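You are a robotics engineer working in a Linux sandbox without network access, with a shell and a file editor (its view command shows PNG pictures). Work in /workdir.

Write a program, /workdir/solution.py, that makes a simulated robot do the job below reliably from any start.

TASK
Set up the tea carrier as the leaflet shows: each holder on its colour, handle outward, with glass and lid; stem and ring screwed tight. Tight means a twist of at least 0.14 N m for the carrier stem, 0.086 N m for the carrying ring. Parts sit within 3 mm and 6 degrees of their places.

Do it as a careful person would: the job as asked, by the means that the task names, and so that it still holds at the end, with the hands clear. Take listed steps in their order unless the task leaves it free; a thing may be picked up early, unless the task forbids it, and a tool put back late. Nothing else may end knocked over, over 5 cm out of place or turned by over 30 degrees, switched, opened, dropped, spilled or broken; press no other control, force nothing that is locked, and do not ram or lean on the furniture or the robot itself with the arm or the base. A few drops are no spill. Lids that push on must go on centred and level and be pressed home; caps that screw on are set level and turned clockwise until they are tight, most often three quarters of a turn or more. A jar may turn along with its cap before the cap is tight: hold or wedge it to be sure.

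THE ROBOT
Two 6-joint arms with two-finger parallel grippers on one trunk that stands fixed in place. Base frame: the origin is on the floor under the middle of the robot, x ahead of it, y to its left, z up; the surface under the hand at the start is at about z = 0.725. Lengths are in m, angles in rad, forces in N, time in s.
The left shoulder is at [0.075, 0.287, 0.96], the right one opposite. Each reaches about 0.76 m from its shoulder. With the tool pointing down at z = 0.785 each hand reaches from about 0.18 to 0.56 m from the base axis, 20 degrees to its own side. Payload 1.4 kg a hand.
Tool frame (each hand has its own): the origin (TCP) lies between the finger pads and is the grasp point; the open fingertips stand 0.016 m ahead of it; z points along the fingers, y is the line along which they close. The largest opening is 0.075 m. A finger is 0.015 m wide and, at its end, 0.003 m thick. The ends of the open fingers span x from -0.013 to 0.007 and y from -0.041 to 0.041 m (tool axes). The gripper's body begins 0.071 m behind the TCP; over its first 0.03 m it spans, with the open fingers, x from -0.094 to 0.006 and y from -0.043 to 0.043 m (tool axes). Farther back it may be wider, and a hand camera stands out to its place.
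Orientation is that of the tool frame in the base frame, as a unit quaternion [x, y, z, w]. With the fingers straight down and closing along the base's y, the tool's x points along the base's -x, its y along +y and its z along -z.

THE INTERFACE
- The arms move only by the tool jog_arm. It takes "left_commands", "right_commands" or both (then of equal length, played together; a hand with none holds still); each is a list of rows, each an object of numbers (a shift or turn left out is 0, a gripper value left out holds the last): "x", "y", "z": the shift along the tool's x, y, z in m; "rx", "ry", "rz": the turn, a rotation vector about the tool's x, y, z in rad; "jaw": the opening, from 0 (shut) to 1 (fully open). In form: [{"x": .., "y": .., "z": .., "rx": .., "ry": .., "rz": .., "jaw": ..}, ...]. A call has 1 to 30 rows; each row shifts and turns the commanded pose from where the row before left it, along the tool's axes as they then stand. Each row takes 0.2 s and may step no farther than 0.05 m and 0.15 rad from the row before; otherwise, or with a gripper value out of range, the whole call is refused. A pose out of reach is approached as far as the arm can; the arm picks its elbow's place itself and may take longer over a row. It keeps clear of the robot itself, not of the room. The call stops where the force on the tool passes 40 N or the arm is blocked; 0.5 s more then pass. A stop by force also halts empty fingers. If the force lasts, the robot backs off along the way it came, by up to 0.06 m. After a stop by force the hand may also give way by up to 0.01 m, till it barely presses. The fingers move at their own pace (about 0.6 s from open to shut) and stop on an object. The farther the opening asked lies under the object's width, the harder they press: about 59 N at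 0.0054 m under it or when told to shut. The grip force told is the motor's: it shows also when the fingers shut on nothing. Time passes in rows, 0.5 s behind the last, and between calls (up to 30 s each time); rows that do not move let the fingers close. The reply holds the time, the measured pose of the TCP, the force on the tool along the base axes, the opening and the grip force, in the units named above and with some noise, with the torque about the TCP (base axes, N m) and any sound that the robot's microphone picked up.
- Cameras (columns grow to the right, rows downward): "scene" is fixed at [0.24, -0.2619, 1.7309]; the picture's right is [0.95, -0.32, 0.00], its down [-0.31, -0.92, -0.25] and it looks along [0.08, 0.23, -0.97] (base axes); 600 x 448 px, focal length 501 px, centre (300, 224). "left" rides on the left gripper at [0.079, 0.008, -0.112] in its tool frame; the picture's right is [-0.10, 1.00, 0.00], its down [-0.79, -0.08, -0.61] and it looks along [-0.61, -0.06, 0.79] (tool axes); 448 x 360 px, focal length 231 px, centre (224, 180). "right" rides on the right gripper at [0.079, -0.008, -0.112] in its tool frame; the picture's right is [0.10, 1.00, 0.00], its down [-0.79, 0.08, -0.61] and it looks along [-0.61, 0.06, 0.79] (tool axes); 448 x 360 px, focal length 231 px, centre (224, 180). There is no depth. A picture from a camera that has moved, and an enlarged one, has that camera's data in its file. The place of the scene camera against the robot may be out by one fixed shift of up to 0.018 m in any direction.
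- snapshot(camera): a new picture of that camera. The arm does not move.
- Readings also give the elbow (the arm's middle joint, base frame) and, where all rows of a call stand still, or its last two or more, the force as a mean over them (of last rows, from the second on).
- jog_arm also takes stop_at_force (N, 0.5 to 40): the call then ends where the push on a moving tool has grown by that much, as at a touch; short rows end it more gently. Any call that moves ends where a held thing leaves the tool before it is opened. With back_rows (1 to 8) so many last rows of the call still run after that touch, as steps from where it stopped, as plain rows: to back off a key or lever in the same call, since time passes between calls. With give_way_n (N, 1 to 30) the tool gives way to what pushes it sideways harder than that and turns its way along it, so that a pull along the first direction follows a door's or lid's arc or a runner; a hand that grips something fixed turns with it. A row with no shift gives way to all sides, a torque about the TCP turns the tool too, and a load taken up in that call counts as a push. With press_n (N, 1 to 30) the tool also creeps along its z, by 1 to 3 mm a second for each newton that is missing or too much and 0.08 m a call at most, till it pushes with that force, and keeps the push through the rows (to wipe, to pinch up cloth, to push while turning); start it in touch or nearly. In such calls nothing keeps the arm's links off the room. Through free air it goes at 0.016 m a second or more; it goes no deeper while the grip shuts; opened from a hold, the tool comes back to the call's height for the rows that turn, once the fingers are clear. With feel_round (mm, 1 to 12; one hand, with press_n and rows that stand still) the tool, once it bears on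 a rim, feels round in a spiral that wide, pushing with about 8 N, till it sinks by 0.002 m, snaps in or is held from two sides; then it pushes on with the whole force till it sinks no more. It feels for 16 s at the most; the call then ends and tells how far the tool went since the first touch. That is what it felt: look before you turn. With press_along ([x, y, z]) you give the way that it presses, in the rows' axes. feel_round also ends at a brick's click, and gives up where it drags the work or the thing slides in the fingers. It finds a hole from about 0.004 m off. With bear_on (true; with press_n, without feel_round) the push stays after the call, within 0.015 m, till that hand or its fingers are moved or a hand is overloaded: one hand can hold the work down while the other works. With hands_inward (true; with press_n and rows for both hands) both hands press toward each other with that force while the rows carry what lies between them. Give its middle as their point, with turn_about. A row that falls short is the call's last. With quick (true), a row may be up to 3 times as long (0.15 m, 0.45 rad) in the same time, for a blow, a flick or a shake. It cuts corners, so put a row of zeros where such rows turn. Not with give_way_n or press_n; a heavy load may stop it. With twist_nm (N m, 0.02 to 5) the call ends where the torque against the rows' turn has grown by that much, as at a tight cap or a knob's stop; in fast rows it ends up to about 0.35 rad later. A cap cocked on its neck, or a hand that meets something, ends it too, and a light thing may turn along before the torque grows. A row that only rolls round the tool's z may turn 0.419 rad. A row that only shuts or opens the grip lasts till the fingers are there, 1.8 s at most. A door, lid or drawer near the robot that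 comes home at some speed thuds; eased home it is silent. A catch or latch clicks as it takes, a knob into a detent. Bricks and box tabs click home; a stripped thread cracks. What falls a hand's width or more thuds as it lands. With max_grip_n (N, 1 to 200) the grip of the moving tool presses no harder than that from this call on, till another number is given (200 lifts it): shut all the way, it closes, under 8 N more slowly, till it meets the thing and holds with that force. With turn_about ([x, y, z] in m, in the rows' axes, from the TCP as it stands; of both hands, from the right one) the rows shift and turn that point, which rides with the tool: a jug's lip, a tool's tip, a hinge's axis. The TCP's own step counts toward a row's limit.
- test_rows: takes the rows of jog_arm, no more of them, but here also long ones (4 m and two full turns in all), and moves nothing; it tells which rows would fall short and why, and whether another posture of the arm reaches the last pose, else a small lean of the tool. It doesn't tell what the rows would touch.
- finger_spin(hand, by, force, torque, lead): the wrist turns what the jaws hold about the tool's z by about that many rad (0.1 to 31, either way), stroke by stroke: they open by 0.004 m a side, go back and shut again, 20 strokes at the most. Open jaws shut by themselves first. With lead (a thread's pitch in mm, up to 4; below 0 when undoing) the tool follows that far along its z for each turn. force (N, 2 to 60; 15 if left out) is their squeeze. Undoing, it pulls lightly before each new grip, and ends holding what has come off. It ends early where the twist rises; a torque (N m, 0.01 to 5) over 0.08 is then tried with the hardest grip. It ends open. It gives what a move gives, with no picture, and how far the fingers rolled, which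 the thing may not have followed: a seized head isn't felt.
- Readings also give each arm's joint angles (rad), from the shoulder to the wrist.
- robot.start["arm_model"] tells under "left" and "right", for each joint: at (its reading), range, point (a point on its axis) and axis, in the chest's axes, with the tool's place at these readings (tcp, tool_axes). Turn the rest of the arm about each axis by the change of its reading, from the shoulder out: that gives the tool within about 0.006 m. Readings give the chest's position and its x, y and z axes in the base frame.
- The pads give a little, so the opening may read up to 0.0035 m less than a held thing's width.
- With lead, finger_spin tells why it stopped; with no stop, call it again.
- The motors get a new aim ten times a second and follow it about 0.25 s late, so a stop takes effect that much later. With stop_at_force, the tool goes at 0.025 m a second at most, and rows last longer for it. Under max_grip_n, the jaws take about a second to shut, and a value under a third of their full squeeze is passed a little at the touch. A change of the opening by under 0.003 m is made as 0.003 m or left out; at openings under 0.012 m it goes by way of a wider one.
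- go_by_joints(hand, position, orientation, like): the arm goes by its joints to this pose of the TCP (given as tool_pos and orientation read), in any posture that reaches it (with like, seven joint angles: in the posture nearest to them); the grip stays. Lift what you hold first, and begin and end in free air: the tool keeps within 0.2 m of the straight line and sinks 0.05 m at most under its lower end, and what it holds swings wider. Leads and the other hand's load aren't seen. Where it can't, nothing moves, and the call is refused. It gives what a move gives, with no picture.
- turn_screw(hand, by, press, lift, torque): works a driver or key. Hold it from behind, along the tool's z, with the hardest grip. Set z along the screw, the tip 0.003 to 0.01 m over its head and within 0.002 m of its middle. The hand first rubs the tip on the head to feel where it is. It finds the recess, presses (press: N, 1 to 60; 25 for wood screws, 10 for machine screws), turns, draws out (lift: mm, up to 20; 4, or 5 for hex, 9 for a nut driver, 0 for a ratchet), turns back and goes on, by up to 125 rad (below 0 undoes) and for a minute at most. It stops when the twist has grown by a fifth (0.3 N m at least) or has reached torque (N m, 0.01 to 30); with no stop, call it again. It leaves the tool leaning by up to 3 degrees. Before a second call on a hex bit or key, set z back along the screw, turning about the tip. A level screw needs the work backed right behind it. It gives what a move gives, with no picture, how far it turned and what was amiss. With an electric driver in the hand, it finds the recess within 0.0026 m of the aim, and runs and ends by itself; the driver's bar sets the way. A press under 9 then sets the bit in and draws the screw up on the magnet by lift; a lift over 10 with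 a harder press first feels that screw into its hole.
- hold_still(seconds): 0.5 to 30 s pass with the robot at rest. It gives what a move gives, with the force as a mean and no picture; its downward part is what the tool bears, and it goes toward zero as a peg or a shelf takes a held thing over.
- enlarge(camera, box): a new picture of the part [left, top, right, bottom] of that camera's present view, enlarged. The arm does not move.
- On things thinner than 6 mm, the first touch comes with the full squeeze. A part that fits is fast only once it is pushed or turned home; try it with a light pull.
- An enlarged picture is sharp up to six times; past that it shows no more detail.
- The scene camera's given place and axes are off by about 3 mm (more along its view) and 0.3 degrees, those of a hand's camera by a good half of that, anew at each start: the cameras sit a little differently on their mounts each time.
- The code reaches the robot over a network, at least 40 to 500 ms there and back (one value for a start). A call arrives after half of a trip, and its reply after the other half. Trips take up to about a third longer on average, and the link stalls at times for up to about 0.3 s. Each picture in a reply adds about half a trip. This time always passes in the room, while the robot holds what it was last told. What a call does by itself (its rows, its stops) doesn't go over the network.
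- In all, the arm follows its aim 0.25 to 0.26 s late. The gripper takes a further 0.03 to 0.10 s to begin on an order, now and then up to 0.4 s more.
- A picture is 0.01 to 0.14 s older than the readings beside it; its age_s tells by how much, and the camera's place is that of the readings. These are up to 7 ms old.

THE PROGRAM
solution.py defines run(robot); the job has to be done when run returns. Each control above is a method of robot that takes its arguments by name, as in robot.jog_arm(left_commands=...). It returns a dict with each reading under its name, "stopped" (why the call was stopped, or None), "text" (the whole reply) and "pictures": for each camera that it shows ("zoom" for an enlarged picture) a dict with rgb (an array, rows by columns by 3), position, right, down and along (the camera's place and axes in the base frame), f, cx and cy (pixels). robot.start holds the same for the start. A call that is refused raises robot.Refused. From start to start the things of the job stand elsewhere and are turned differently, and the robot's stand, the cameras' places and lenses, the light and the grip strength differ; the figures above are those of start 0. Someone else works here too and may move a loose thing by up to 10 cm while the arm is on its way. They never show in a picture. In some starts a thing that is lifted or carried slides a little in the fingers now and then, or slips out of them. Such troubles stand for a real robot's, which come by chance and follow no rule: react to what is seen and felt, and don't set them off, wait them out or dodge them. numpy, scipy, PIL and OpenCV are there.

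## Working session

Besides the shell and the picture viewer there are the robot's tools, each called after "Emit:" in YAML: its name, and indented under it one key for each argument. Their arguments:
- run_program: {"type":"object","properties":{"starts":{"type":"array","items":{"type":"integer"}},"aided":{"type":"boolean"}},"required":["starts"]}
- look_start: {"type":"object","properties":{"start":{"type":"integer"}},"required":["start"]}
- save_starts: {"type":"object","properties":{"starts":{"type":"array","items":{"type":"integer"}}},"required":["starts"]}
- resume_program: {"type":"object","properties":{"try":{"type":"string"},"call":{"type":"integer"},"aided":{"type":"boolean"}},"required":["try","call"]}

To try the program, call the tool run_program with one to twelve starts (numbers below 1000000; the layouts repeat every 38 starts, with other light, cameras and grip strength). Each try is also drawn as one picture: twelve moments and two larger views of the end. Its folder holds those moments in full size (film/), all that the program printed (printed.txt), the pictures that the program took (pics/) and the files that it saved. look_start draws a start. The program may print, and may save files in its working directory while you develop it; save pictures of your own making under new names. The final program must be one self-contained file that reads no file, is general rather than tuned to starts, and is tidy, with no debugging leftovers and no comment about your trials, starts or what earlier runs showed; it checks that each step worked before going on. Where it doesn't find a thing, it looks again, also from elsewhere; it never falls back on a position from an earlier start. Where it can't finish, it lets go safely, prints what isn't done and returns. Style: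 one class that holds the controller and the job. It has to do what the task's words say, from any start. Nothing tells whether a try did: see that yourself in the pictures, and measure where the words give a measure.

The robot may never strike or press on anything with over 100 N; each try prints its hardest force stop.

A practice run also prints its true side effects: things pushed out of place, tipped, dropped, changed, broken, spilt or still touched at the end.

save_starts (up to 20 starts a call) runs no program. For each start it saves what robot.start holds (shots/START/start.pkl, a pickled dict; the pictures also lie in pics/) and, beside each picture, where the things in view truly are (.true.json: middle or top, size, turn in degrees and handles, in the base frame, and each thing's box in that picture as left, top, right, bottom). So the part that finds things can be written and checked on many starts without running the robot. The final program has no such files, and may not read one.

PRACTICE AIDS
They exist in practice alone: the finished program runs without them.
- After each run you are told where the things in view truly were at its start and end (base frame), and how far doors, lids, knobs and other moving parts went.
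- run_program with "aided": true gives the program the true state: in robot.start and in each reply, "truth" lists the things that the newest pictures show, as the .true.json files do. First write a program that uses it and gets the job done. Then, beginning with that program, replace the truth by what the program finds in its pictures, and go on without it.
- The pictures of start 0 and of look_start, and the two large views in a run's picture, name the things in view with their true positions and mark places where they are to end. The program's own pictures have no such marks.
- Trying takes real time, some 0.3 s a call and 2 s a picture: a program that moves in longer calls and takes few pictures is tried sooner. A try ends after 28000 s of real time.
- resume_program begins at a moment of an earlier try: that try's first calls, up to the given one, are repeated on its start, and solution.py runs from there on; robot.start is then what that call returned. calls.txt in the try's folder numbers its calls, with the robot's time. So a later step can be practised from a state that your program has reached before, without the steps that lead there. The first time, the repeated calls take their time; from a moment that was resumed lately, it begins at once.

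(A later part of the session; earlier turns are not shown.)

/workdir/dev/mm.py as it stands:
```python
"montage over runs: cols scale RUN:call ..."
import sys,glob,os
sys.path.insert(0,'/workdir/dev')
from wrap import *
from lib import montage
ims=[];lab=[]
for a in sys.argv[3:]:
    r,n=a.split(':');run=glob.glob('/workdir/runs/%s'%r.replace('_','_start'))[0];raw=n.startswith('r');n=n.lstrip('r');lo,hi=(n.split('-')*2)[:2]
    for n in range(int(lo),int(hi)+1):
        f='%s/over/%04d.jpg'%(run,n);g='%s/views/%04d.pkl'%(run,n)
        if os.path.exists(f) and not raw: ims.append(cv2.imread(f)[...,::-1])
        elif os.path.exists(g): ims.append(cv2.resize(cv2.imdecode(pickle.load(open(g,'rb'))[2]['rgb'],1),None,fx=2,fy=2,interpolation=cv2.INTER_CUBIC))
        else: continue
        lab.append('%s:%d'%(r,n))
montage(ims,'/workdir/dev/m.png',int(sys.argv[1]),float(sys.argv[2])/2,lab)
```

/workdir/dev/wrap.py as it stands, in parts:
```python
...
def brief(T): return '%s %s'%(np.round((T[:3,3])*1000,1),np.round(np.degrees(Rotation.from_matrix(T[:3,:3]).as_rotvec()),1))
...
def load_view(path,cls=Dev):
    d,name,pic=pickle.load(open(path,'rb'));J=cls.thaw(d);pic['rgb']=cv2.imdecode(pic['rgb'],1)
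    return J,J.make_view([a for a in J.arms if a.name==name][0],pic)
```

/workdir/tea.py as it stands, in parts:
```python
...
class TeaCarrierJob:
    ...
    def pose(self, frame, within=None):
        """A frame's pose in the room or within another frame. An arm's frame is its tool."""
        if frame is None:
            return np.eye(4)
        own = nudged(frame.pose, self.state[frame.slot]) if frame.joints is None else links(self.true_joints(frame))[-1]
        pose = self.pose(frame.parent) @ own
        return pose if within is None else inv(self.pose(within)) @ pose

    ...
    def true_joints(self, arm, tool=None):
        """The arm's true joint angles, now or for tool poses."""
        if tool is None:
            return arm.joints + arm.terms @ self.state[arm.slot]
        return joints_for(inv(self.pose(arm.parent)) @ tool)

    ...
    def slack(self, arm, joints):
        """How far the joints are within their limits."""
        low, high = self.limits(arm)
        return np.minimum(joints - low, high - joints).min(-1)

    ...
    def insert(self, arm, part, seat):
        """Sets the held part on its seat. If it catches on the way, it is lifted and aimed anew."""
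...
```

```bash
cd /workdir; cat src/a_geometry.py | sed -n 60,137p; cat > dev/t35.py <<'E'
import sys;sys.path.insert(0,'/workdir/dev')
from wrap import *
for run,ns in (('40',(873,883,893,897)),('52',(1011,1021,1025)),('41',(1045,1047,1051))):
    for n in ns:
        J,v=load_view('/workdir/runs/031_start%s/views/%04d.pkl'%(run,n));a=v.arm
        print(run,n,a.name,np.degrees(a.joints),'slack',round(J.slack(a,J.true_joints(a)),2),brief(J.pose(a)),round(a.opening*1e3,1))
        o=[x for x in J.arms if x is not a][0];print('    other',brief(J.pose(o)))
E
python dev/t35.py; grep -n "PLAN ring" runs/031_start{40,52,41}/log.txt; sed -n 1044,1053p runs/031_start41/calls.txt
```

```text
    pose[:3, :3] = cv2.Rodrigues(np.array(change[3:], float))[0] @ pose[:3, :3]
    return pose


def change_between(start, end):
    return np.r_[end[:3, 3] - start[:3, 3], Rotation.from_matrix(end[:3, :3] @ start[:3, :3].T).as_rotvec()]


def aligned(axis):
    """The least turn that takes z to the axis."""
    side = np.cross(UP, axis)
    return nudged(np.eye(4), np.r_[0, 0, 0, unit(side) * np.arctan2(norm(side), axis[2])])


def moved(pose, points):
    return points @ np.swapaxes(pose[..., :3, :3], -1, -2) + (pose[..., None, :3, 3] if pose.ndim > 2 else pose[:3, 3])


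def pointing(yaw, tilt):
    """Tool with its fingers down, tilted toward the heading yaw. The pads stay upright."""
    return spin(2, yaw) @ spin(1, np.pi - tilt)


# ---------------------------------------------------------------- arm

SHOULDERS = {"left": (0.06, 0.3, 0.96), "right": (0.06, -0.3, 0.96)}
JOINT_AXES = [2, 1, 1, 1, 0, 2]
JOINT_OFFSETS = shift([(0, 0, 0), (0.02, 0, 0), (0, 0, 0.264), (0.245, 0, 0.06), (0, 0, -0.074), (0, 0, 0)])
WRIST_TO_TOOL = shift((-0.044, 0, -0.1663)) @ pointing(0, 0)
JOINT_LOW = np.array([-2.0, -1.536, -1.2, -3.106, -1.536, -2.059])
JOINT_HIGH = np.array([2.0, 2.059, 1.483, -0.035, 1.536, 2.059])
LINK_WEIGHTS = np.array([0.0, 14.0, 10.0, 4.5, 4.0, 7.0])


def links(joints):
    """Poses of the six links and the tool, from the shoulder."""
    chain = [np.eye(4)]
    for k, axis in enumerate(JOINT_AXES):
        chain.append(chain[-1] @ JOINT_OFFSETS[k] @ spin(axis, joints[..., k]))
    return np.stack(chain[1:] + [chain[-1] @ WRIST_TO_TOOL], -3)


def joints_for(tool):
    """Joint angles for tool poses. Beyond reach the elbow comes out straight."""
    wrist = tool @ inv(WRIST_TO_TOOL)
    swing = bearing(wrist[..., :3, 3])
    wrist = spin(2, -swing) @ wrist
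    pitch = np.arctan2(wrist[..., 0, 2], wrist[..., 2, 2])
    out = wrist[..., 0, 3] - 0.02 + 0.074 * np.sin(pitch)
    up = wrist[..., 2, 3] + 0.074 * np.cos(pitch)
    upper, fore = 0.264, np.hypot(0.245, 0.06)
    bend = np.arccos(np.clip((out ** 2 + up ** 2 - upper ** 2 - fore ** 2) / (2 * upper * fore), -1, 1))
    shoulder = np.arctan2(out, up) - np.arctan2(fore * np.sin(bend), upper + fore * np.cos(bend))
    elbow = bend - np.arctan2(0.245, 0.06)
    return np.stack([swing, shoulder, elbow, pitch - shoulder - elbow, -np.arcsin(np.clip(wrist[..., 1, 2], -1, 1)),
                     np.arctan2(wrist[..., 1, 0], wrist[..., 1, 1])], -1)


def joint_twists(chain):
    axes = chain[range(6), :3, JOINT_AXES]
    return np.c_[np.cross(chain[:6, :3, 3], axes), axes].T


def gravity_torques(joints):
    chain = links(joints)
    middles = (chain[:6, :3, 3] + chain[1:, :3, 3]) / 2
    loads = np.c_[np.tile(-UP, (6, 1)), np.cross(middles, -UP)] * LINK_WEIGHTS[:, None]
    return np.triu(joint_twists(chain).T @ loads.T).sum(1)


def gripper_hulls(opening):
    """Corners of both fingers and of the gripper's body, in the tool frame."""
    side = MM * np.array([(7, 3, 16), (-13, 3, 16), (7, 20, -60), (-40, 12, -25), (-60, 17, -45), (-94, 12, -60)])
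    finger = np.vstack([side * [1, 0, 1], side]) + [0, opening / 2, 0]
    half = max(0.045, opening / 2 + 0.021)
    return [finger, finger * [1, -1, 1], np.array(list(product((-0.094, 0.008), (-half, half), (-0.1, -0.06))))]


40 873 left [-44.99  43.95 -32.61 -45.04 -36.6  -40.05] slack 0.61 [ 393.4 -138.7  946.1] [109.6  93.5 -46.7] 53.7
    other [ 214.4 -493.8 1021.1] [ -77.8 -162.1   -0.7]
40 883 left [-43.38  47.96 -38.67 -39.18 -44.79 -49.89] slack 0.5 [ 393.  -141.4  946.4] [114.8  83.2 -53.8] 53.5
    other [ 214.4 -493.8 1021.2] [ -77.8 -162.1   -0.7]
40 893 left [-42.24  61.23 -61.87 -18.38 -49.28 -63.69] slack 0.09 [ 394.  -137.4  935. ] [122.9  75.4 -58.7] 53.7
    other [ 214.4 -493.8 1021.2] [ -77.8 -162.1   -0.7]
40 897 left [-54.46  30.89 -28.84 -20.65  -1.55   4.44] slack 0.29 [305.1 -51.3 991.7] [ 75.4 148.  -11.4] 0.0
    other [ 214.4 -493.8 1021.2] [ -77.9 -162.1   -0.7]
52 1011 left [-44.66  44.55 -35.82 -27.3  -36.91 -60.66] slack 0.4 [ 366.8 -107.6  942.2] [125.9  84.6 -46.4] 53.6
    other [ 215.9 -496.7 1018.9] [ 77.8 161.8   0.9]
52 1021 left [-44.31  53.22 -51.96 -12.51 -39.17 -72.53] slack 0.15 [ 367.4 -108.5  942.3] [134.1  75.1 -49.2] 53.9
    other [ 215.9 -496.7 1018.9] [ 77.8 161.8   0.9]
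52 1025 left [-54.16  20.54 -13.91 -22.06  -0.2    1.32] slack 0.31 [278.5 -11.8 993.8] [ 75.5 148.7  -9.9] 0.0
    other [ 215.9 -496.7 1018.9] [ 77.8 161.8   0.9]
41 1045 right [ 39.59  45.98 -41.97  -3.9  -24.37 -85.61] slack -0.0 [425.8 -27.5 940.8] [ 63.5 144.3 -14.1] 53.5
    other [ 214.   495.  1021.4] [-78.6 161.9  -0.5]
41 1047 right [ 39.63  45.69 -43.13  -2.64 -24.47 -86.13] slack -0.02 [425.2 -27.8 948.2] [ 64.  143.8 -13.8] 53.5
    other [ 214.   495.  1021.4] [-78.6 161.9  -0.5]
41 1051 right [ 36.65  14.2  -15.44 -13.67  -1.51  -0.61] slack 0.17 [ 336.2  -89.8 1037.8] [-49.3 157.2   6.1] 5.0
    other [ 214.   495.  1021.4] [-78.6 161.9  -0.5]
runs/031_start40/log.txt:632:774 t1690 PLAN ring right 5.573141833460604 relay 8.537736462515939e-07
runs/031_start40/log.txt:644:793 t1746 PLAN ring left 0.9301455111706658 seat 9.98460268773874
runs/031_start52/log.txt:657:792 t1652 PLAN ring right 5.916136653796142 relay 20.00000000000001
runs/031_start52/log.txt:669:811 t1707 PLAN ring left 1.0267570078365762 seat 15.025703706675849
runs/031_start52/log.txt:966:1216 t2890 PLAN ring left inf seat 78.75950199018193
runs/031_start52/log.txt:982:1232 t2961 PLAN ring left inf seat 86.68241297085908
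runs/031_start41/log.txt:605:724 t1391 PLAN ring right 19.161111122836264 drag 45.00000000000001
runs/031_start41/log.txt:612:741 t1433 PLAN ring right 16.12797992852255 drag 35.00000000000003
runs/031_start41/log.txt:619:758 t1477 PLAN ring right 8.83296843530305 relay 40.000000000000014
runs/031_start41/log.txt:632:778 t1525 PLAN ring right 1.0379695116964927 seat 15.017555023165569
1044 1923.0 s jog_arm
1045 1923.1 s enlarge
1046 1924.5 s jog_arm
1047 1924.6 s enlarge
1048 1926.0 s jog_arm
1049 1927.2 s jog_arm
1050 1930.8 s jog_arm
1051 1930.9 s enlarge
1052 1932.7 s jog_arm
1053 1937.5 s jog_arm
```

```bash
cd /workdir; python dev/mm.py 4 0.8 031_41:1045-1056 031_52:1021-1025; ls runs/031_start41/film | head -20
```

```text
00_0s.png
01_62s.png
02_106s.png
03_188s.png
04_302s.png
05_483s.png
06_667s.png
07_915s.png
08_1135s.png
09_1411s.png
10_1654s.png
11_2022s.png
```

View /workdir/dev/m.png

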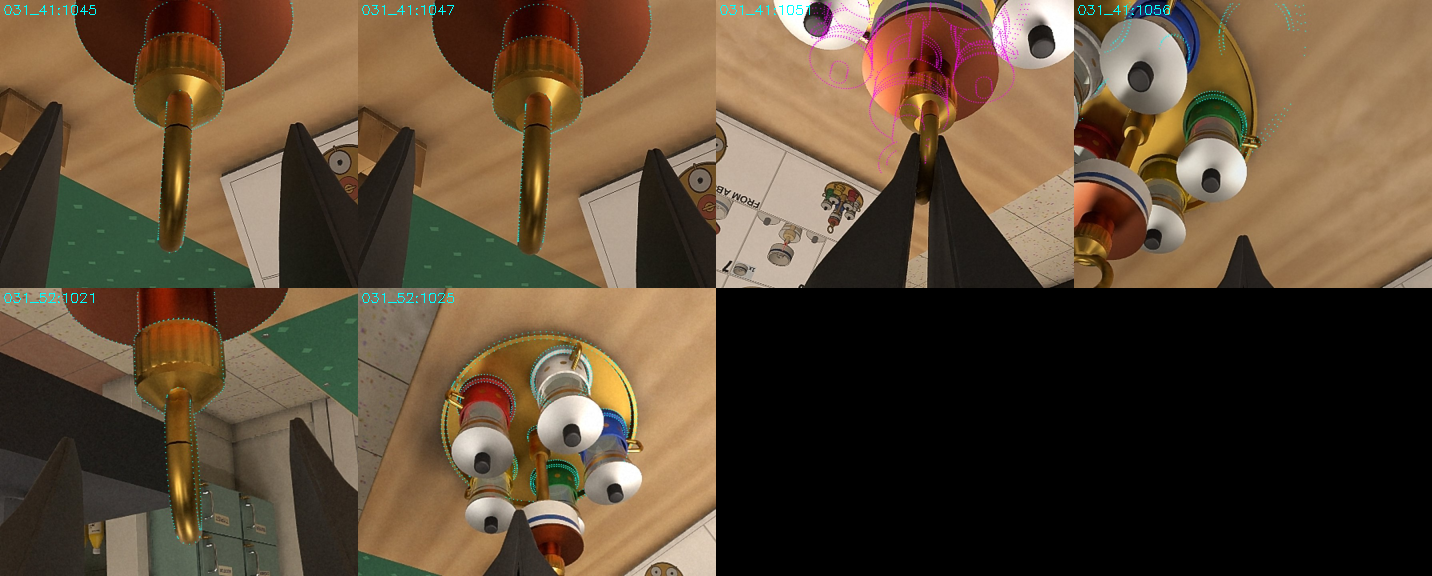

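```bash
cd /workdir; cat src/c_pictures.py; cat dev/ed.py
```

```text
# ---------------------------------------------------------------- pictures

def camera_pose(picture):
    pose = shift(picture["position"])
    pose[:3, :3] = Rotation.from_matrix(np.c_[picture["right"], picture["down"], picture["along"]]).as_matrix()
    return pose


def project(view, points):
    local = moved(inv(view.pose), points)
    return local[..., :2] / np.maximum(local[..., 2:], 0.01) * view.f + view.centre


def sample(image, pixels):
    pixels = np.clip(pixels, -1e4, 1e4).astype(np.float32)
    values = cv2.remap(image, np.atleast_2d(pixels[..., 0]), np.atleast_2d(pixels[..., 1]), cv2.INTER_LINEAR)
    return values.reshape(pixels.shape[:-1] + image.shape[2:])


def edge_directions(tone, faint):
    """Doubled direction of the edges as two channels, of length 1 where they are well over faint."""
    dx, dy = (cv2.Scharr(tone, -1, 1 - k, k, scale=1 / 32) for k in (0, 1))
    xx, yy, xy = (np.einsum("ijk,ijk->ij", a, b) for a, b in ((dx, dx), (dy, dy), (dx, dy)))
    return np.dstack([xx - yy, 2 * xy]) / (xx + yy + faint ** 2)[..., None]


def doubled(normals):
    return np.stack([normals[..., 0] ** 2 - normals[..., 1] ** 2, 2 * normals[..., 0] * normals[..., 1]], -1)


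def edges_in_view(view, kind, pose, screens, framed=True):
    """Edge points and tangents, in its own frame, that the view should show of a part at this pose."""
    eye = moved(inv(pose), view.pose[:3, 3])
    spacing = max(1.2 * MM, 3 * norm(eye) / view.f)
    points, tangents = (np.vstack(part) for part in zip(*[outline(body, eye, spacing) for body in SHAPES[kind]]))
    placed = moved(pose, points)
    shown = (sample(view.free, project(view, placed)) > 0) | (not framed)
    for bodies, where, seen_from in ((SHAPES[kind], points, eye), (screens, placed, view.pose[:3, 3])):
        for body in bodies:
            if shown.any() and not body.clear:
                shown[shown] = ~hidden_by(body, where[shown], seen_from)
    return Item(points=points[shown], tangents=tangents[shown])


def pixels_of(view, edges, pose):
    """Pixels and normals of a part's edges."""
    pixels = project(view, moved(pose, edges.points))
    along = project(view, moved(pose, edges.points + 0.1 * MM * edges.tangents)) - pixels
    return pixels, unit(along)[:, ::-1] * [-1, 1]


def agreement(view, pixels, normals):
    """How well an outline lies on the picture's edges. A short one counts for less."""
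    return (sample(view.edges, pixels) * doubled(normals)).sum() / (len(pixels) + 12) if len(pixels) else 0.0


def offset_scores(view, pixels, normals, reach):
    """How well an outline lies on edges, for each shift by up to reach pixels."""
    low, high = np.round(pixels.min(0)).astype(int), np.round(pixels.max(0)).astype(int)
    stencil = np.zeros((*(high - low + 1)[::-1], 2), np.float32)
    np.add.at(stencil, tuple((np.round(pixels).astype(int) - low).T[::-1]), doubled(normals) / len(pixels))
    field = cv2.warpAffine(view.edges, np.c_[np.eye(2), reach - low], (high - low + 2 * reach + 1).tolist(), flags=cv2.INTER_NEAREST)
    return cv2.matchTemplate(field, stencil, cv2.TM_CCORR)


def best_offset(view, pixels, normals, spread):
    """The shift in the picture that lays an outline on edges best, and how well it does."""
    reach = int(np.clip(3 * spread, 2, 60))
    score = offset_scores(view, pixels, normals, reach)
    offsets = np.dstack(np.meshgrid(*[np.arange(-reach, reach + 1)] * 2))
    best = np.argmax(score - 0.015 * (offsets ** 2).sum(-1) / spread ** 2)
    return offsets.reshape(-1, 2)[best], score.flat[best]


def nearest_edges(view, pixels, normals, spread):
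    """Offset along the normals to the likeliest picture edge, and that edge's weight."""
    steps = np.arange(-np.ceil(2 * spread) - 1, np.ceil(2 * spread) + 1.1, 0.5)
    line = pixels[:, None] + steps[:, None] * normals[:, None]
    rows = [sample(view.tone, line + side * normals[:, None, ::-1] * [-1, 1]) for side in (-1.2, 0, 1.2)]
    mean = sum(rows) / 3
    across = norm(mean[:, 2:] - mean[:, :-2], axis=2)
    before, peak, after, steps = across[:, :-2], across[:, 1:-1], across[:, 2:], steps[2:-2]
    strength = np.maximum(peak - 0.6 * norm(rows[2] - rows[0], axis=2)[:, 2:-2], 0)
    weight = np.where((peak >= before) & (peak > after), strength / (strength + 0.025), 0)
    best = np.arange(len(pixels)), (weight * np.exp(-0.5 * (steps / spread) ** 2)).argmax(1)
    offset = steps + 0.25 * (before - after) / np.minimum(before - 2 * peak + after, -1e-9)
    return np.clip(offset[best], -3 * spread, 3 * spread), weight[best]


def level_grid(low, high, cell, height):
    x, y = np.meshgrid(np.arange(low[0], high[0], cell), np.arange(low[1], high[1], cell))
    return np.dstack([x, y, np.full(x.shape, TABLE + height)])


def tray_by_colour(view):
    """The tray's rough pose, from the triangle of its red, green and blue sockets."""
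    cell = 3 * MM
    grid = level_grid((0.05, -0.5), (0.75, 0.5), cell, 8 * MM)
    pixels = project(view, grid)
    tone = sample(view.tone, pixels) * sample(view.free, pixels)[..., None]
    purity = (tone - np.maximum(np.roll(tone, 1, 2), np.roll(tone, 2, 2))) / (tone + 0.1)
    purity = cv2.blur(np.clip(purity / np.float32([0.35, 0.22, 0.25]), 0, 1), (15, 15))
    best = Item(score=0.45, pose=None)
    for yaw in np.arange(0, 360, 3) * DEGREE:
        steps = np.round((spin(2, yaw) @ SOCKETS[[0, 2, 3]])[:, 1::-1, 3] / cell).astype(int)
        seen = np.array([np.roll(purity[..., k], -step, (0, 1)) for k, step in enumerate(steps)])
        score = (seen.min(0) + seen.mean(0)) / 2 * (seen.min(0) > 0.4)
        if score.max() > best.score:
            best = Item(score=score.max(), pose=shift(grid.reshape(-1, 3)[score.argmax()] - 8 * MM * UP) @ spin(2, yaw))
    return best.pose


def from_above(views, low, high, height):
    """Mean tone and edge directions of the views, laid on a level plane in cells of 1 mm."""
    size = np.ceil((np.array(high) - low) / MM).astype(int)
    total = np.zeros((size[1], size[0], 6), np.float32)
    coarse = level_grid(low, high, 0.01, height)
    for view in views:
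        rows, columns = np.nonzero(sample(view.free, project(view, coarse)))
        if len(rows):
            first, last = np.maximum([columns.min() - 1, rows.min() - 1], 0) * 10, np.minimum(np.array([columns.max() + 1, rows.max() + 1]) * 10, size)
            plane = inv(view.pose) @ shift(np.r_[low + first * MM, TABLE + height])
            lens = np.array([[view.f, 0, view.centre[0]], [0, view.f, view.centre[1]], [0, 0, 1]])
            warp = lens @ (plane[:3, [0, 1, 3]] * [MM, MM, 1])
            tone, free = (cv2.warpPerspective(image, warp, (last - first).tolist(), flags=cv2.INTER_LINEAR | cv2.WARP_INVERSE_MAP)
                          for image in (view.tone, view.free))
            layers = np.dstack([tone, edge_directions(tone, 0.008), np.ones_like(free)])
            total[first[1]:last[1], first[0]:last[0]] += layers * free[..., None]
    return total[..., :3] / (total[..., 5:] + 1e-6), total[..., 3:5] / np.maximum(total[..., 5:], 1)


def circle_kernel(radius):
    offsets = np.dstack(np.meshgrid(*[np.arange(-int(radius) - 2, int(radius) + 3)] * 2))
    band = np.maximum(1 - abs(norm(offsets, axis=2) - radius), 0)
    return band / band.sum(), doubled(unit(offsets))


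def circle_score(edges, radius):
    """How well the edges round each cell follow a circle of that radius (in cells)."""
    band, directions = circle_kernel(radius)
    return sum(cv2.filter2D(edges[..., k], -1, band * directions[..., k]) for k in (0, 1))


def painted(tone, paint):
    """How well each cell's colour lies within the paint's ranges of green to red and of blue to green."""
    ratios = (tone[..., 1:] + 0.01) / (tone[..., :2] + 0.01)
    low, high = np.array(PAINTS[paint], np.float32).T
    return np.clip(1 + np.minimum(ratios - low, high - ratios).min(-1) / 0.05, 0, 1) * (tone.max(-1) > 0.05)


def leaflet_foot(tone, low, tray):
    """Pose of the middle of the leaflet's lower edge: the start of a wide white sheet beyond the tray."""
    white, best = painted(tone, "white"), Item(score=60, pose=None)
    for yaw in np.arange(-30, 31) * DEGREE:
        frame = shift(tray) @ spin(2, yaw)
        grid = moved(frame, level_grid((0.1, -0.5), (0.55, 0.5), 2 * MM, -TABLE))
        strip = sample(white, (grid[..., :2] - low) / MM)
        step = np.roll(cv2.blur(strip, (9, 1)), -6, 1) - np.roll(cv2.blur(strip, (5, 1)), 3, 1)
        score = cv2.blur(step, (1, 211), borderType=cv2.BORDER_CONSTANT) * 211
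        if score.max() > best.score:
            best = Item(score=score.max(), pose=shift(grid.reshape(-1, 3)[score.argmax()]) @ spin(2, yaw))
    return best.pose


def peaks(score, count, apart):
    """Columns and rows of the highest peaks."""
    score, found = score.copy(), []
    for _ in range(count):
        found.append(cv2.minMaxLoc(score)[3])
        cv2.circle(score, found[-1], apart, -9, -1)
    return found


def halved(view):
    """The view at half its size, in which outlines need to fit only roughly."""
    edges, free, paint = (cv2.resize(image, None, fx=0.5, fy=0.5, interpolation=cv2.INTER_AREA) for image in (view.edges, view.free, view.paint))
    return Item(pose=view.pose, f=view.f / 2, centre=view.centre / 2 - 0.25, free=free, paint=paint,
                edges=edges / (norm(edges, axis=2, keepdims=True) + 0.2))


def paint_at(views, points):
    return np.mean([sample(view.paint, project(view, points)) for view in views], 0)


def scan(views, kind, attitudes, around, reach, taken):
    """For each attitude of a part, the place within reach of around where it fits the views best.

    The part has to rest on the table or be close to one of the solids that are taken."""
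    corners = surface_points(SOLIDS[kind])
    centred, attitudes = shift(-corners[:, 2].mean() * UP), shift(-attitudes[:, :3, 3]) @ attitudes
    steps = np.arange(-reach, reach, max(2 * MM, reach / 15))
    grid = around + np.stack(np.meshgrid(steps, steps, steps, indexing="ij")[::-1], -1).reshape(len(steps), -1, 3)
    pixels, room = [project(view, grid) for view in views], distance_to(taken, grid)
    propped, weight = room < norm(moved(centred, corners), axis=1).max(), (room > 0) * (1 + paint_at(views, grid))
    for attitude in attitudes @ centred:
        lowest = grid[:, 0, 2] + moved(attitude, corners)[:, 2].min() - TABLE
        middle = around + UP * steps[abs(lowest).argmin()] * (reach > 0.02)
        pose, total = shift(middle) @ attitude, np.zeros(room.shape)
        for view, places in zip(views, pixels):
            offsets = places - project(view, middle)
            most = int(min(abs(offsets).max(), 200)) + 2
            scores = offset_scores(view, *pixels_of(view, edges_in_view(view, kind, pose, (), False), pose), most)
            total += sample(cv2.dilate(scores, np.ones((3, 3))), offsets + most)
        total *= weight * (lowest[:, None] > -7 * MM) * (propped | (lowest[:, None] < 5 * MM))
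        middle = grid.reshape(-1, 3)[total.argmax()]
        yield Item(score=total.max(), middle=middle, pose=shift(middle) @ attitude)


def fallen_poses(views, kind, point, taken):
    """The likeliest poses, where its paint shows, of a part that has come to rest anyhow near a point on the table."""
    def best(fits):
        return max(fits, key=lambda fit: fit.score)

    def refined(fit, step, reach):
        turns = product((0, -step, step), repeat=3) if step else [(0, 0, 0)]
        return best(scan(views, kind, np.array([nudged(fit.pose, np.r_[0, 0, 0, turn]) for turn in turns]), fit.middle, reach, taken))

    tiles = point + np.array(list(product((-0.09, 0, 0.09), (-0.09, 0, 0.09), [0.05])))
    cube, small = np.array(list(product(np.linspace(-0.045, 0.045, 10), repeat=3))), [halved(view) for view in views]
    rough = [scan(small, kind, FALLS.get(kind, TUMBLED), tile, 0.046, taken) for tile in tiles if paint_at(small, tile + cube).max() > 0.3]
    fits = sorted((refined(best(fits), 0, 0.014) for fits in zip(*rough)), key=lambda fit: -fit.score)[:4]
    for step in (6 * DEGREE, 3 * DEGREE, 2 * DEGREE):
        fits = [refined(fit, step, 0.006) for fit in fits]
    return [fit.pose for fit in fits if paint_at(views, fit.middle[None])[0] > 0.3]


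def sub(p,a,b):
    p='/workdir/src/'+p;s=open(p).read();assert s.count(a)==1,(p,s.count(a),a);open(p,'w').write(s.replace(a,b))
def swap(p,a,b,new):
    "replace from marker a up to (not including) marker b"
    p='/workdir/src/'+p;s=open(p).read();i=s.index(a);j=s.index(b,i+1) if b else len(s);open(p,'w').write(s[:i]+new+s[j:])
```

```bash
cd /workdir; sed -n 1,59p src/a_geometry.py; cat src/b_shapes.py; cat src/z_end.py; cat dev/sol_dev.py; cat dev/inj.py
```

```text
"""Sets up the tea carrier as its leaflet shows, with the hand cameras as the only eyes.

One Kalman filter estimates the errors of both arms together with the pose of every part. Each
picture corrects it by matching the parts' outlines. Poses are 4 x 4 matrices, lengths are in m.
"""
from itertools import product
from types import SimpleNamespace as Item

import traceback #DEV
import cv2
import numpy as np
from numpy.linalg import inv, norm
from scipy.linalg import block_diag
from scipy.spatial import Delaunay
from scipy.spatial.transform import Rotation

TABLE = 0.725
UP = np.array([0.0, 0.0, 1.0])
MM, DEGREE = 0.001, np.pi / 180


# ---------------------------------------------------------------- poses

def unit(vector):
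    return vector / np.maximum(norm(vector, axis=-1, keepdims=True), 1e-12)


def wrap(angle):
    return (angle + np.pi) % (2 * np.pi) - np.pi


def heading(angle):
    return np.stack([np.cos(angle), np.sin(angle), 0 * angle], -1)


def bearing(vector):
    return np.arctan2(vector[..., 1], vector[..., 0])


def shift(position):
    position = np.asarray(position, float)
    pose = np.zeros(position.shape[:-1] + (4, 4)) + np.eye(4)
    pose[..., :3, 3] = position
    return pose


def spin(axis, angle):
    """Turn about the x, y or z axis (0, 1, 2)."""
    pose = np.zeros(np.shape(angle) + (4, 4)) + np.eye(4)
    i, j = (axis + 1) % 3, (axis + 2) % 3
    pose[..., i, i] = pose[..., j, j] = np.cos(angle)
    pose[..., j, i], pose[..., i, j] = np.sin(angle), -np.sin(angle)
    return pose


def nudged(pose, change):
    """The pose shifted by change[:3] and turned about its own origin by change[3:]."""
    pose = pose.copy()
    pose[:3, 3] += change[:3]
# ---------------------------------------------------------------- parts

def lathe(profile, at=(0, 0, 0), axis=UP, lines=(), clear=False):
    """A turned body. The profile is (radius, height) in mm, with the solid on its left."""
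    profile = MM * np.array(profile, float)
    step = np.diff(profile, axis=0)
    return Item(profile=profile, normal=unit(np.c_[step[:, 1], -step[:, 0]]), lines=lines, clear=clear,
                pose=shift(MM * np.array(at)) @ aligned(np.array(axis, float)))


def wire(points, radius):
    points = np.array(points, float)
    return [lathe([(radius, 0), (radius, norm(b - a))], a, unit(b - a)) for a, b in zip(points, points[1:])]


COLOURS = ("red", "yellow", "green", "blue", "white")
SOCKETS = spin(2, np.arange(5) * 0.4 * np.pi) @ shift((0.066, 0, 0))
# The leaflet's order, and how high over the table each part sits in the end (mm).
SEAT_HEIGHTS = {"holder": 4.3, "glass": 8.2, "lid": 80, "stem": 8.2, "bowl": 133.2, "cover": 158.2, "ring": 178.2}
SOCKET = [(29, 3), (29, 4), (29, 12), (26, 12), (26, 4.3), (0, 4.3)]
LOOP = [(15.95 + 2.83 * np.cos(a), 2.83 * np.sin(a)) for a in np.linspace(0, 13 * np.pi / 6, 14)]
SHAPES = {
    "tray": [lathe([(0, 0), (102, 0), (103.9, 12), (100.8, 12), (99, 4), (11.9, 4), (11.9, 8.2), (3, 8.2), (3, 16.6),
                    (1.9, 17.6), (0, 17.6)])] + [lathe(SOCKET, at / MM, lines=(1,)) for at in SOCKETS[:, :3, 3]],
    "holder": [lathe([(0, 0), (22.3, 0), (24, 1.7), (24, 36), (22.2, 36), (22.2, 2), (0, 2)])]
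    + wire([(24, 0, 32), (37, 0, 32), (40, 0, 28.5), (39.5, 0, 19.5), (24, 0, 11.3)], 2),
    "glass": [lathe([(0, 0), (19.4, 0), (20.8, 40), (23.5, 58), (23.7, 60.1), (24.1, 64.1), (24.8, 70), (25.4, 78.1),
                     (0, 78.1)], lines=(3, 4, 5, 6), clear=True)],
    "lid": [lathe([(0, 0), (18, 0), (19, 6.2), (27, 6.2), (27, 8.2), (17, 11.2), (6.9, 13.5), (6.9, 25.5), (5.4, 27),
                   (0, 27)])],
    "bowl": [lathe([(0, 0), (24, 0), (28, 4), (28, 20.1), (28, 25), (28, 30), (24.9, 30), (24.9, 4), (7.5, 4),
                    (7.5, 23.1), (4.4, 23.1), (4.4, 0)], lines=(3, 4))],
    "cover": [lathe([(0, 0), (23, 0), (24, 5), (29, 5), (29, 8), (10, 8), (10, 20), (4.5, 20), (4.5, 0)])],
    "stem": [lathe([(0, 0), (10.9, 0), (10.9, 11.4), (10.9, 31.6), (8, 36), (5.4, 36), (5.4, 112), (14, 112),
                    (14, 125), (3.95, 125), (3.95, 166.6), (3, 168), (3, 179), (2, 180), (0, 180)])],
    "block": [lathe([(11.5, 0), (28, 0), (28, 36), (11.5, 36), (11.5, 0)])],
    "ring": [lathe([(3.2, 8), (3.2, 1), (4.2, 0), (11, 0), (11, 12.8), (5.8, 17.8), (0, 17.8)], lines=(2,)),
             lathe(LOOP, (0, 0, 33), (0, 1, 0))],
}

PAINTS = {"red": ((0, 0.62), (0, 9)), "yellow": ((0.75, 0.97), (0, 0.76)), "green": ((1.15, 99), (0, 0.9)),
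          "blue": ((0.9, 99), (1.2, 9)), "white": ((0.94, 1.08), (0.92, 1.08)), "copper": ((0.55, 0.83), (0.6, 0.92)),
          "clear": ((0.92, 1.7), (0.8, 1.05))}
# How a part shows from above: its circles (radius, height; mm) and where it has which paint.
LOOKS = {
    "bowl": Item(circles=[(28, 30), (24.9, 30), (7.5, 23), (4.4, 23)], coat=(26, 30, "white")),
    "holder": Item(circles=[(24, 36), (22.2, 36)], coat=(14, 36, None)),
    "cover": Item(circles=[(29, 8), (10, 20), (4.5, 20)], coat=(19, 8, "copper")),
    "lid": Item(circles=[(27, 8), (27, 8), (6.9, 23)], coat=(19, 8, "white")),
    "stem": Item(circles=[(11.5, 36), (9.8, 31)], coat=(5, 36, "yellow")),
    "glass": Item(circles=[(25.4, 78), (24.8, 70), (24.1, 64), (23.6, 59), (19, 0)], coat=(10, 0, "clear")),
    "ring": Item(circles=[(18.9, 8), (13.1, 8)], coat=(16, 8, "yellow")),
}
# How well a part's outline must lie on the edges of a close picture, and of several views if it has fallen.
LEAST_SUPPORT = {"tray": 0.28, "holder": 0.25, "glass": 0.2, "lid": 0.3, "stem": 0.28, "bowl": 0.28, "cover": 0.28, "ring": 0.2}
LEAST_FALLEN = {"holder": 0.46, "glass": 0.35, "lid": 0.5, "stem": 0.42, "bowl": 0.48, "cover": 0.48, "ring": 0.48}
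# How a part may rest on the table, from under the middle of its circles: turned, leaning in its block, or lying.
TURNS = spin(2, np.arange(0, 360, 6) * DEGREE)
LEANS = np.array([spin(0, a) @ spin(1, b) for a, b in product(np.linspace(-5, 5, 5) * DEGREE, repeat=2)])
LYING = shift(6.3 * MM * UP) @ spin(1, 102.6 * DEGREE) @ spin(2, np.pi / 2) @ shift(-0.033 * UP)
ATTITUDES = {
    "holder": TURNS,
    "stem": shift(0.04 * UP) @ LEANS @ shift(-0.035 * UP),
    "ring": TURNS[::2] @ LYING,
}


def leaning(leans, step):
    """Attitudes at these leans toward all sides, about step degrees apart."""
    return np.array([spin(2, yaw) @ spin(1, lean) @ spin(2, -yaw) for lean in DEGREE * np.array(leans)
                     for yaw in np.linspace(0, 2 * np.pi, int(360 / step * np.sin(lean)) + 1, endpoint=False)])


# The attitudes in which a part is sought after a fall. Long ones that lie on their side take finer steps.
TUMBLED = leaning((0, 12, 25, 40, 56, 74, 90, 105), 14)
FALLS = {
    "glass": np.r_[TUMBLED, leaning([85.6], 5)],
    "stem": np.r_[TUMBLED[:7], leaning((80, 88.4), 2.5)],
    "ring": np.r_[(TUMBLED[:7, None] @ TURNS[::4] @ LYING).reshape(-1, 4, 4), TURNS[:30:2]],
}


def outline(body, eye, spacing):
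    """Points and tangents of a turned body's corners and contours, seen from eye."""
    eye = moved(inv(body.pose), eye)
    reach, toward = norm(eye[:2]), bearing(eye)
    profile, normal = body.profile, body.normal
    points, tangents = [np.zeros((0, 3))], [np.zeros((0, 3))]
    for i, (r, z) in enumerate(profile[1:-1]):
        angle = np.linspace(0, 2 * np.pi, int(np.clip(2 * np.pi * r / spacing, 12, 120)), endpoint=False)
        facing = np.outer(reach * np.cos(angle - toward) - r, normal[i:i + 2, 0]) + normal[i:i + 2, 1] * (eye[2] - z) > 0
        marked = normal[i] @ normal[i + 1] < 0.6 or i + 1 in body.lines
        angle = angle[(facing[:, 0] != facing[:, 1]) | (marked & (facing[:, 0] | (body.clear and i + 1 in body.lines)))]
        points.append(r * heading(angle) + z * UP)
        tangents.append(heading(angle + np.pi / 2))
    for start, end, (out, up) in zip(profile, profile[1:], normal):
        cosine = (start[0] - up * (eye[2] - start[1]) / max(out, 0.3)) / max(reach, 1e-6)
        if out > 0.3 and norm(end - start) > 2.5 * MM and abs(cosine) < 1:
            count = int(np.ceil(norm(end - start) / spacing))
            r, z = (start + np.outer((np.arange(count) + 0.5) / count, end - start)).T
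            for angle in (toward + np.arccos(cosine), toward - np.arccos(cosine)):
                points.append(np.outer(r, heading(angle)) + np.outer(z, UP))
                tangents.append(np.tile(out * UP - up * heading(angle), (count, 1)))
    return moved(body.pose, np.vstack(points)), np.vstack(tangents) @ body.pose[:3, :3].T


def hidden_by(body, points, eye):
    """Which of the points the turned body hides from eye."""
    start = moved(inv(body.pose), points)[:, None]
    way = unit(moved(inv(body.pose), eye) - start)
    (r0, z0), (dr, dz) = body.profile[:-1].T, np.diff(body.profile, axis=0).T
    rise = np.where(abs(way[..., 2]) < 1e-4, 1e-4, way[..., 2])
    first, onward = (z0 - start[..., 2]) / rise, np.where(abs(dz) < 1e-7, 1e-7, dz) / rise
    base, drift = start[..., :2] + first[..., None] * way[..., :2], onward[..., None] * way[..., :2]
    a, b, c = (drift ** 2).sum(-1) - dr ** 2, (base * drift).sum(-1) - r0 * dr, (base ** 2).sum(-1) - r0 ** 2
    square = b * b - a * c
    share = (np.multiply.outer([-1, 1], np.sqrt(np.maximum(square, 0))) - b) / np.where(a == 0, 1e-18, a)
    return ((square > 0) & (share >= 0) & (share <= 1) & (first + share * onward > 0.6 * MM)).any((0, 2))


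def may_hide(body, points, eye):
    """Whether the body comes near the line from any of the points to eye."""
    low, high = body.profile.min(0), body.profile.max(0)
    middle = moved(body.pose, UP * (low[1] + high[1]) / 2) - eye
    return norm(np.cross(unit(points - eye), middle), axis=1).min() < np.hypot(high[0], (high[1] - low[1]) / 2) + 0.01



def run(robot):
    TeaCarrierJob(robot).run()
import sys
sys.path.insert(0,'/workdir/dev')
from wrap import *
def run(robot):
    J=Dev(Counter(robot));t0=time.time()
    try: J.run()
    except Exception: J.say(traceback.format_exc());print(traceback.format_exc()[-400:])
    print('real %.0f cpu %.0f calls %d'%(time.time()-t0,time.process_time(),J.robot.n))
from wrap import *
def guarded(J,f,n=4):
    for _ in range(n):
        try:
            if f(): return
        except (RuntimeError,J.robot.Refused) as e: J.say('MISHAP',e);J.let_go()
def spill(J,part,lean,height=.02):
    "dev only: let a held part fall, leaning"
    g=part.grip;best=Item(cost=np.inf);S=J.free_spots(part);S=S[np.argsort(norm(S[:,:2,3]-[.4,0],axis=1))[:8]]
    for arm in J.arms:
        picks=J.pick_costs(arm,part,J.pose(part))-np.where(np.isfinite(g.costs),g.costs,0)
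        for t in range(1,len(TILTS)-2,2):
            y=picks[:,t].argmin()
            if picks[y,t]==np.inf: continue
            grasp=g.poses[y,t]
            C=(S[:,None,None]@spin(2,YAWS)[:,None]@spin(1,np.array([-lean,lean])*DEGREE)).reshape(-1,4,4)@spin(2,-YAWS[y])@g.rest
            mid=moved(C,surface_points(SOLIDS[part.kind]));C[:,2,3]+=TABLE+height-mid[...,2].min(-1);mid=moved(C,surface_points(SOLIDS[part.kind]))
            c=J.grasp_costs(arm,part,(C@grasp)[None],WIDEST,RISE)[0]+picks[y,t]-100*np.minimum(distance_to(J.obstacles(part),mid*[1,1,0]+[0,0,TABLE+.01]).min(1),.04)+8*norm(C[:,:2,3]-[.4,0],axis=1)
            if c.min()<best.cost: best=Item(cost=c.min(),arm=arm,grasp=grasp,pose=C[c.argmin()])
    J.say('SPILL',part.name,best.cost,brief(best.pose));arm=best.arm
    def f():
        if not part.found: J.find(part)
        J.approach(arm,part,best.grasp,g.wide);J.take(arm,part,best.grasp);J.lift(arm);return True
    guarded(J,f)
    J.travel(arm,J.true_joints(arm,best.pose@best.grasp));J.jog(arm,[],WIDEST,still=8);J.rise(arm,.06);J.let_go()
def upright(J,part):
    def f():
        if not part.found: J.find(part)
        ms=J.moves(part,True);m=min(ms,key=lambda m:m.cost)
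        if m.cost>25 and J.toppled(part): m=min(ms+J.turnings(part),key=lambda m:m.cost)
        P=J.pose(part);J.carry_out(m)
        return part.found and not J.toppled(part)
    guarded(J,f,6);J.say('UPRIGHT',part.name,part.found,brief(J.pose(part)))
def test(J,s):
    J.get_bearings();J.checkpoint('holder');K=lambda k:[p for p in J.parts if p.kind==k];near=lambda k,n=0:sorted(K(k),key=lambda p:norm(J.pose(p)[:2,3]-[.36,0]))[n]
    for p in J.parts:
        if not p.found: J.find(p)
    if s in(16,1):
        for n in(0,1): p=near('glass',n);spill(J,p,50,.01);J.checkpoint('spilt%d'%n);upright(J,p)
    if s==17:
        p=near('holder');spill(J,p,70,.005);J.checkpoint('spilt');upright(J,p)
    if s==0: spill(J,J.stem,65,.005);J.checkpoint('spilt');J.complete([J.stem])
def dragtest(J):
    J.get_bearings();J.checkpoint('holder')
    p=max([p for p in J.parts if p.kind=='lid'],key=lambda p:J.pose(p)[0,3])
    for n in range(6):
        def f():
            if not p.found: J.find(p)
            m=J.plan([p])
            if m.sort!='drag': return True
            J.carry_out(m)
        guarded(J,f,1)
        if not p.found: J.find(p)
        if J.plan([p]).sort!='drag': break
```

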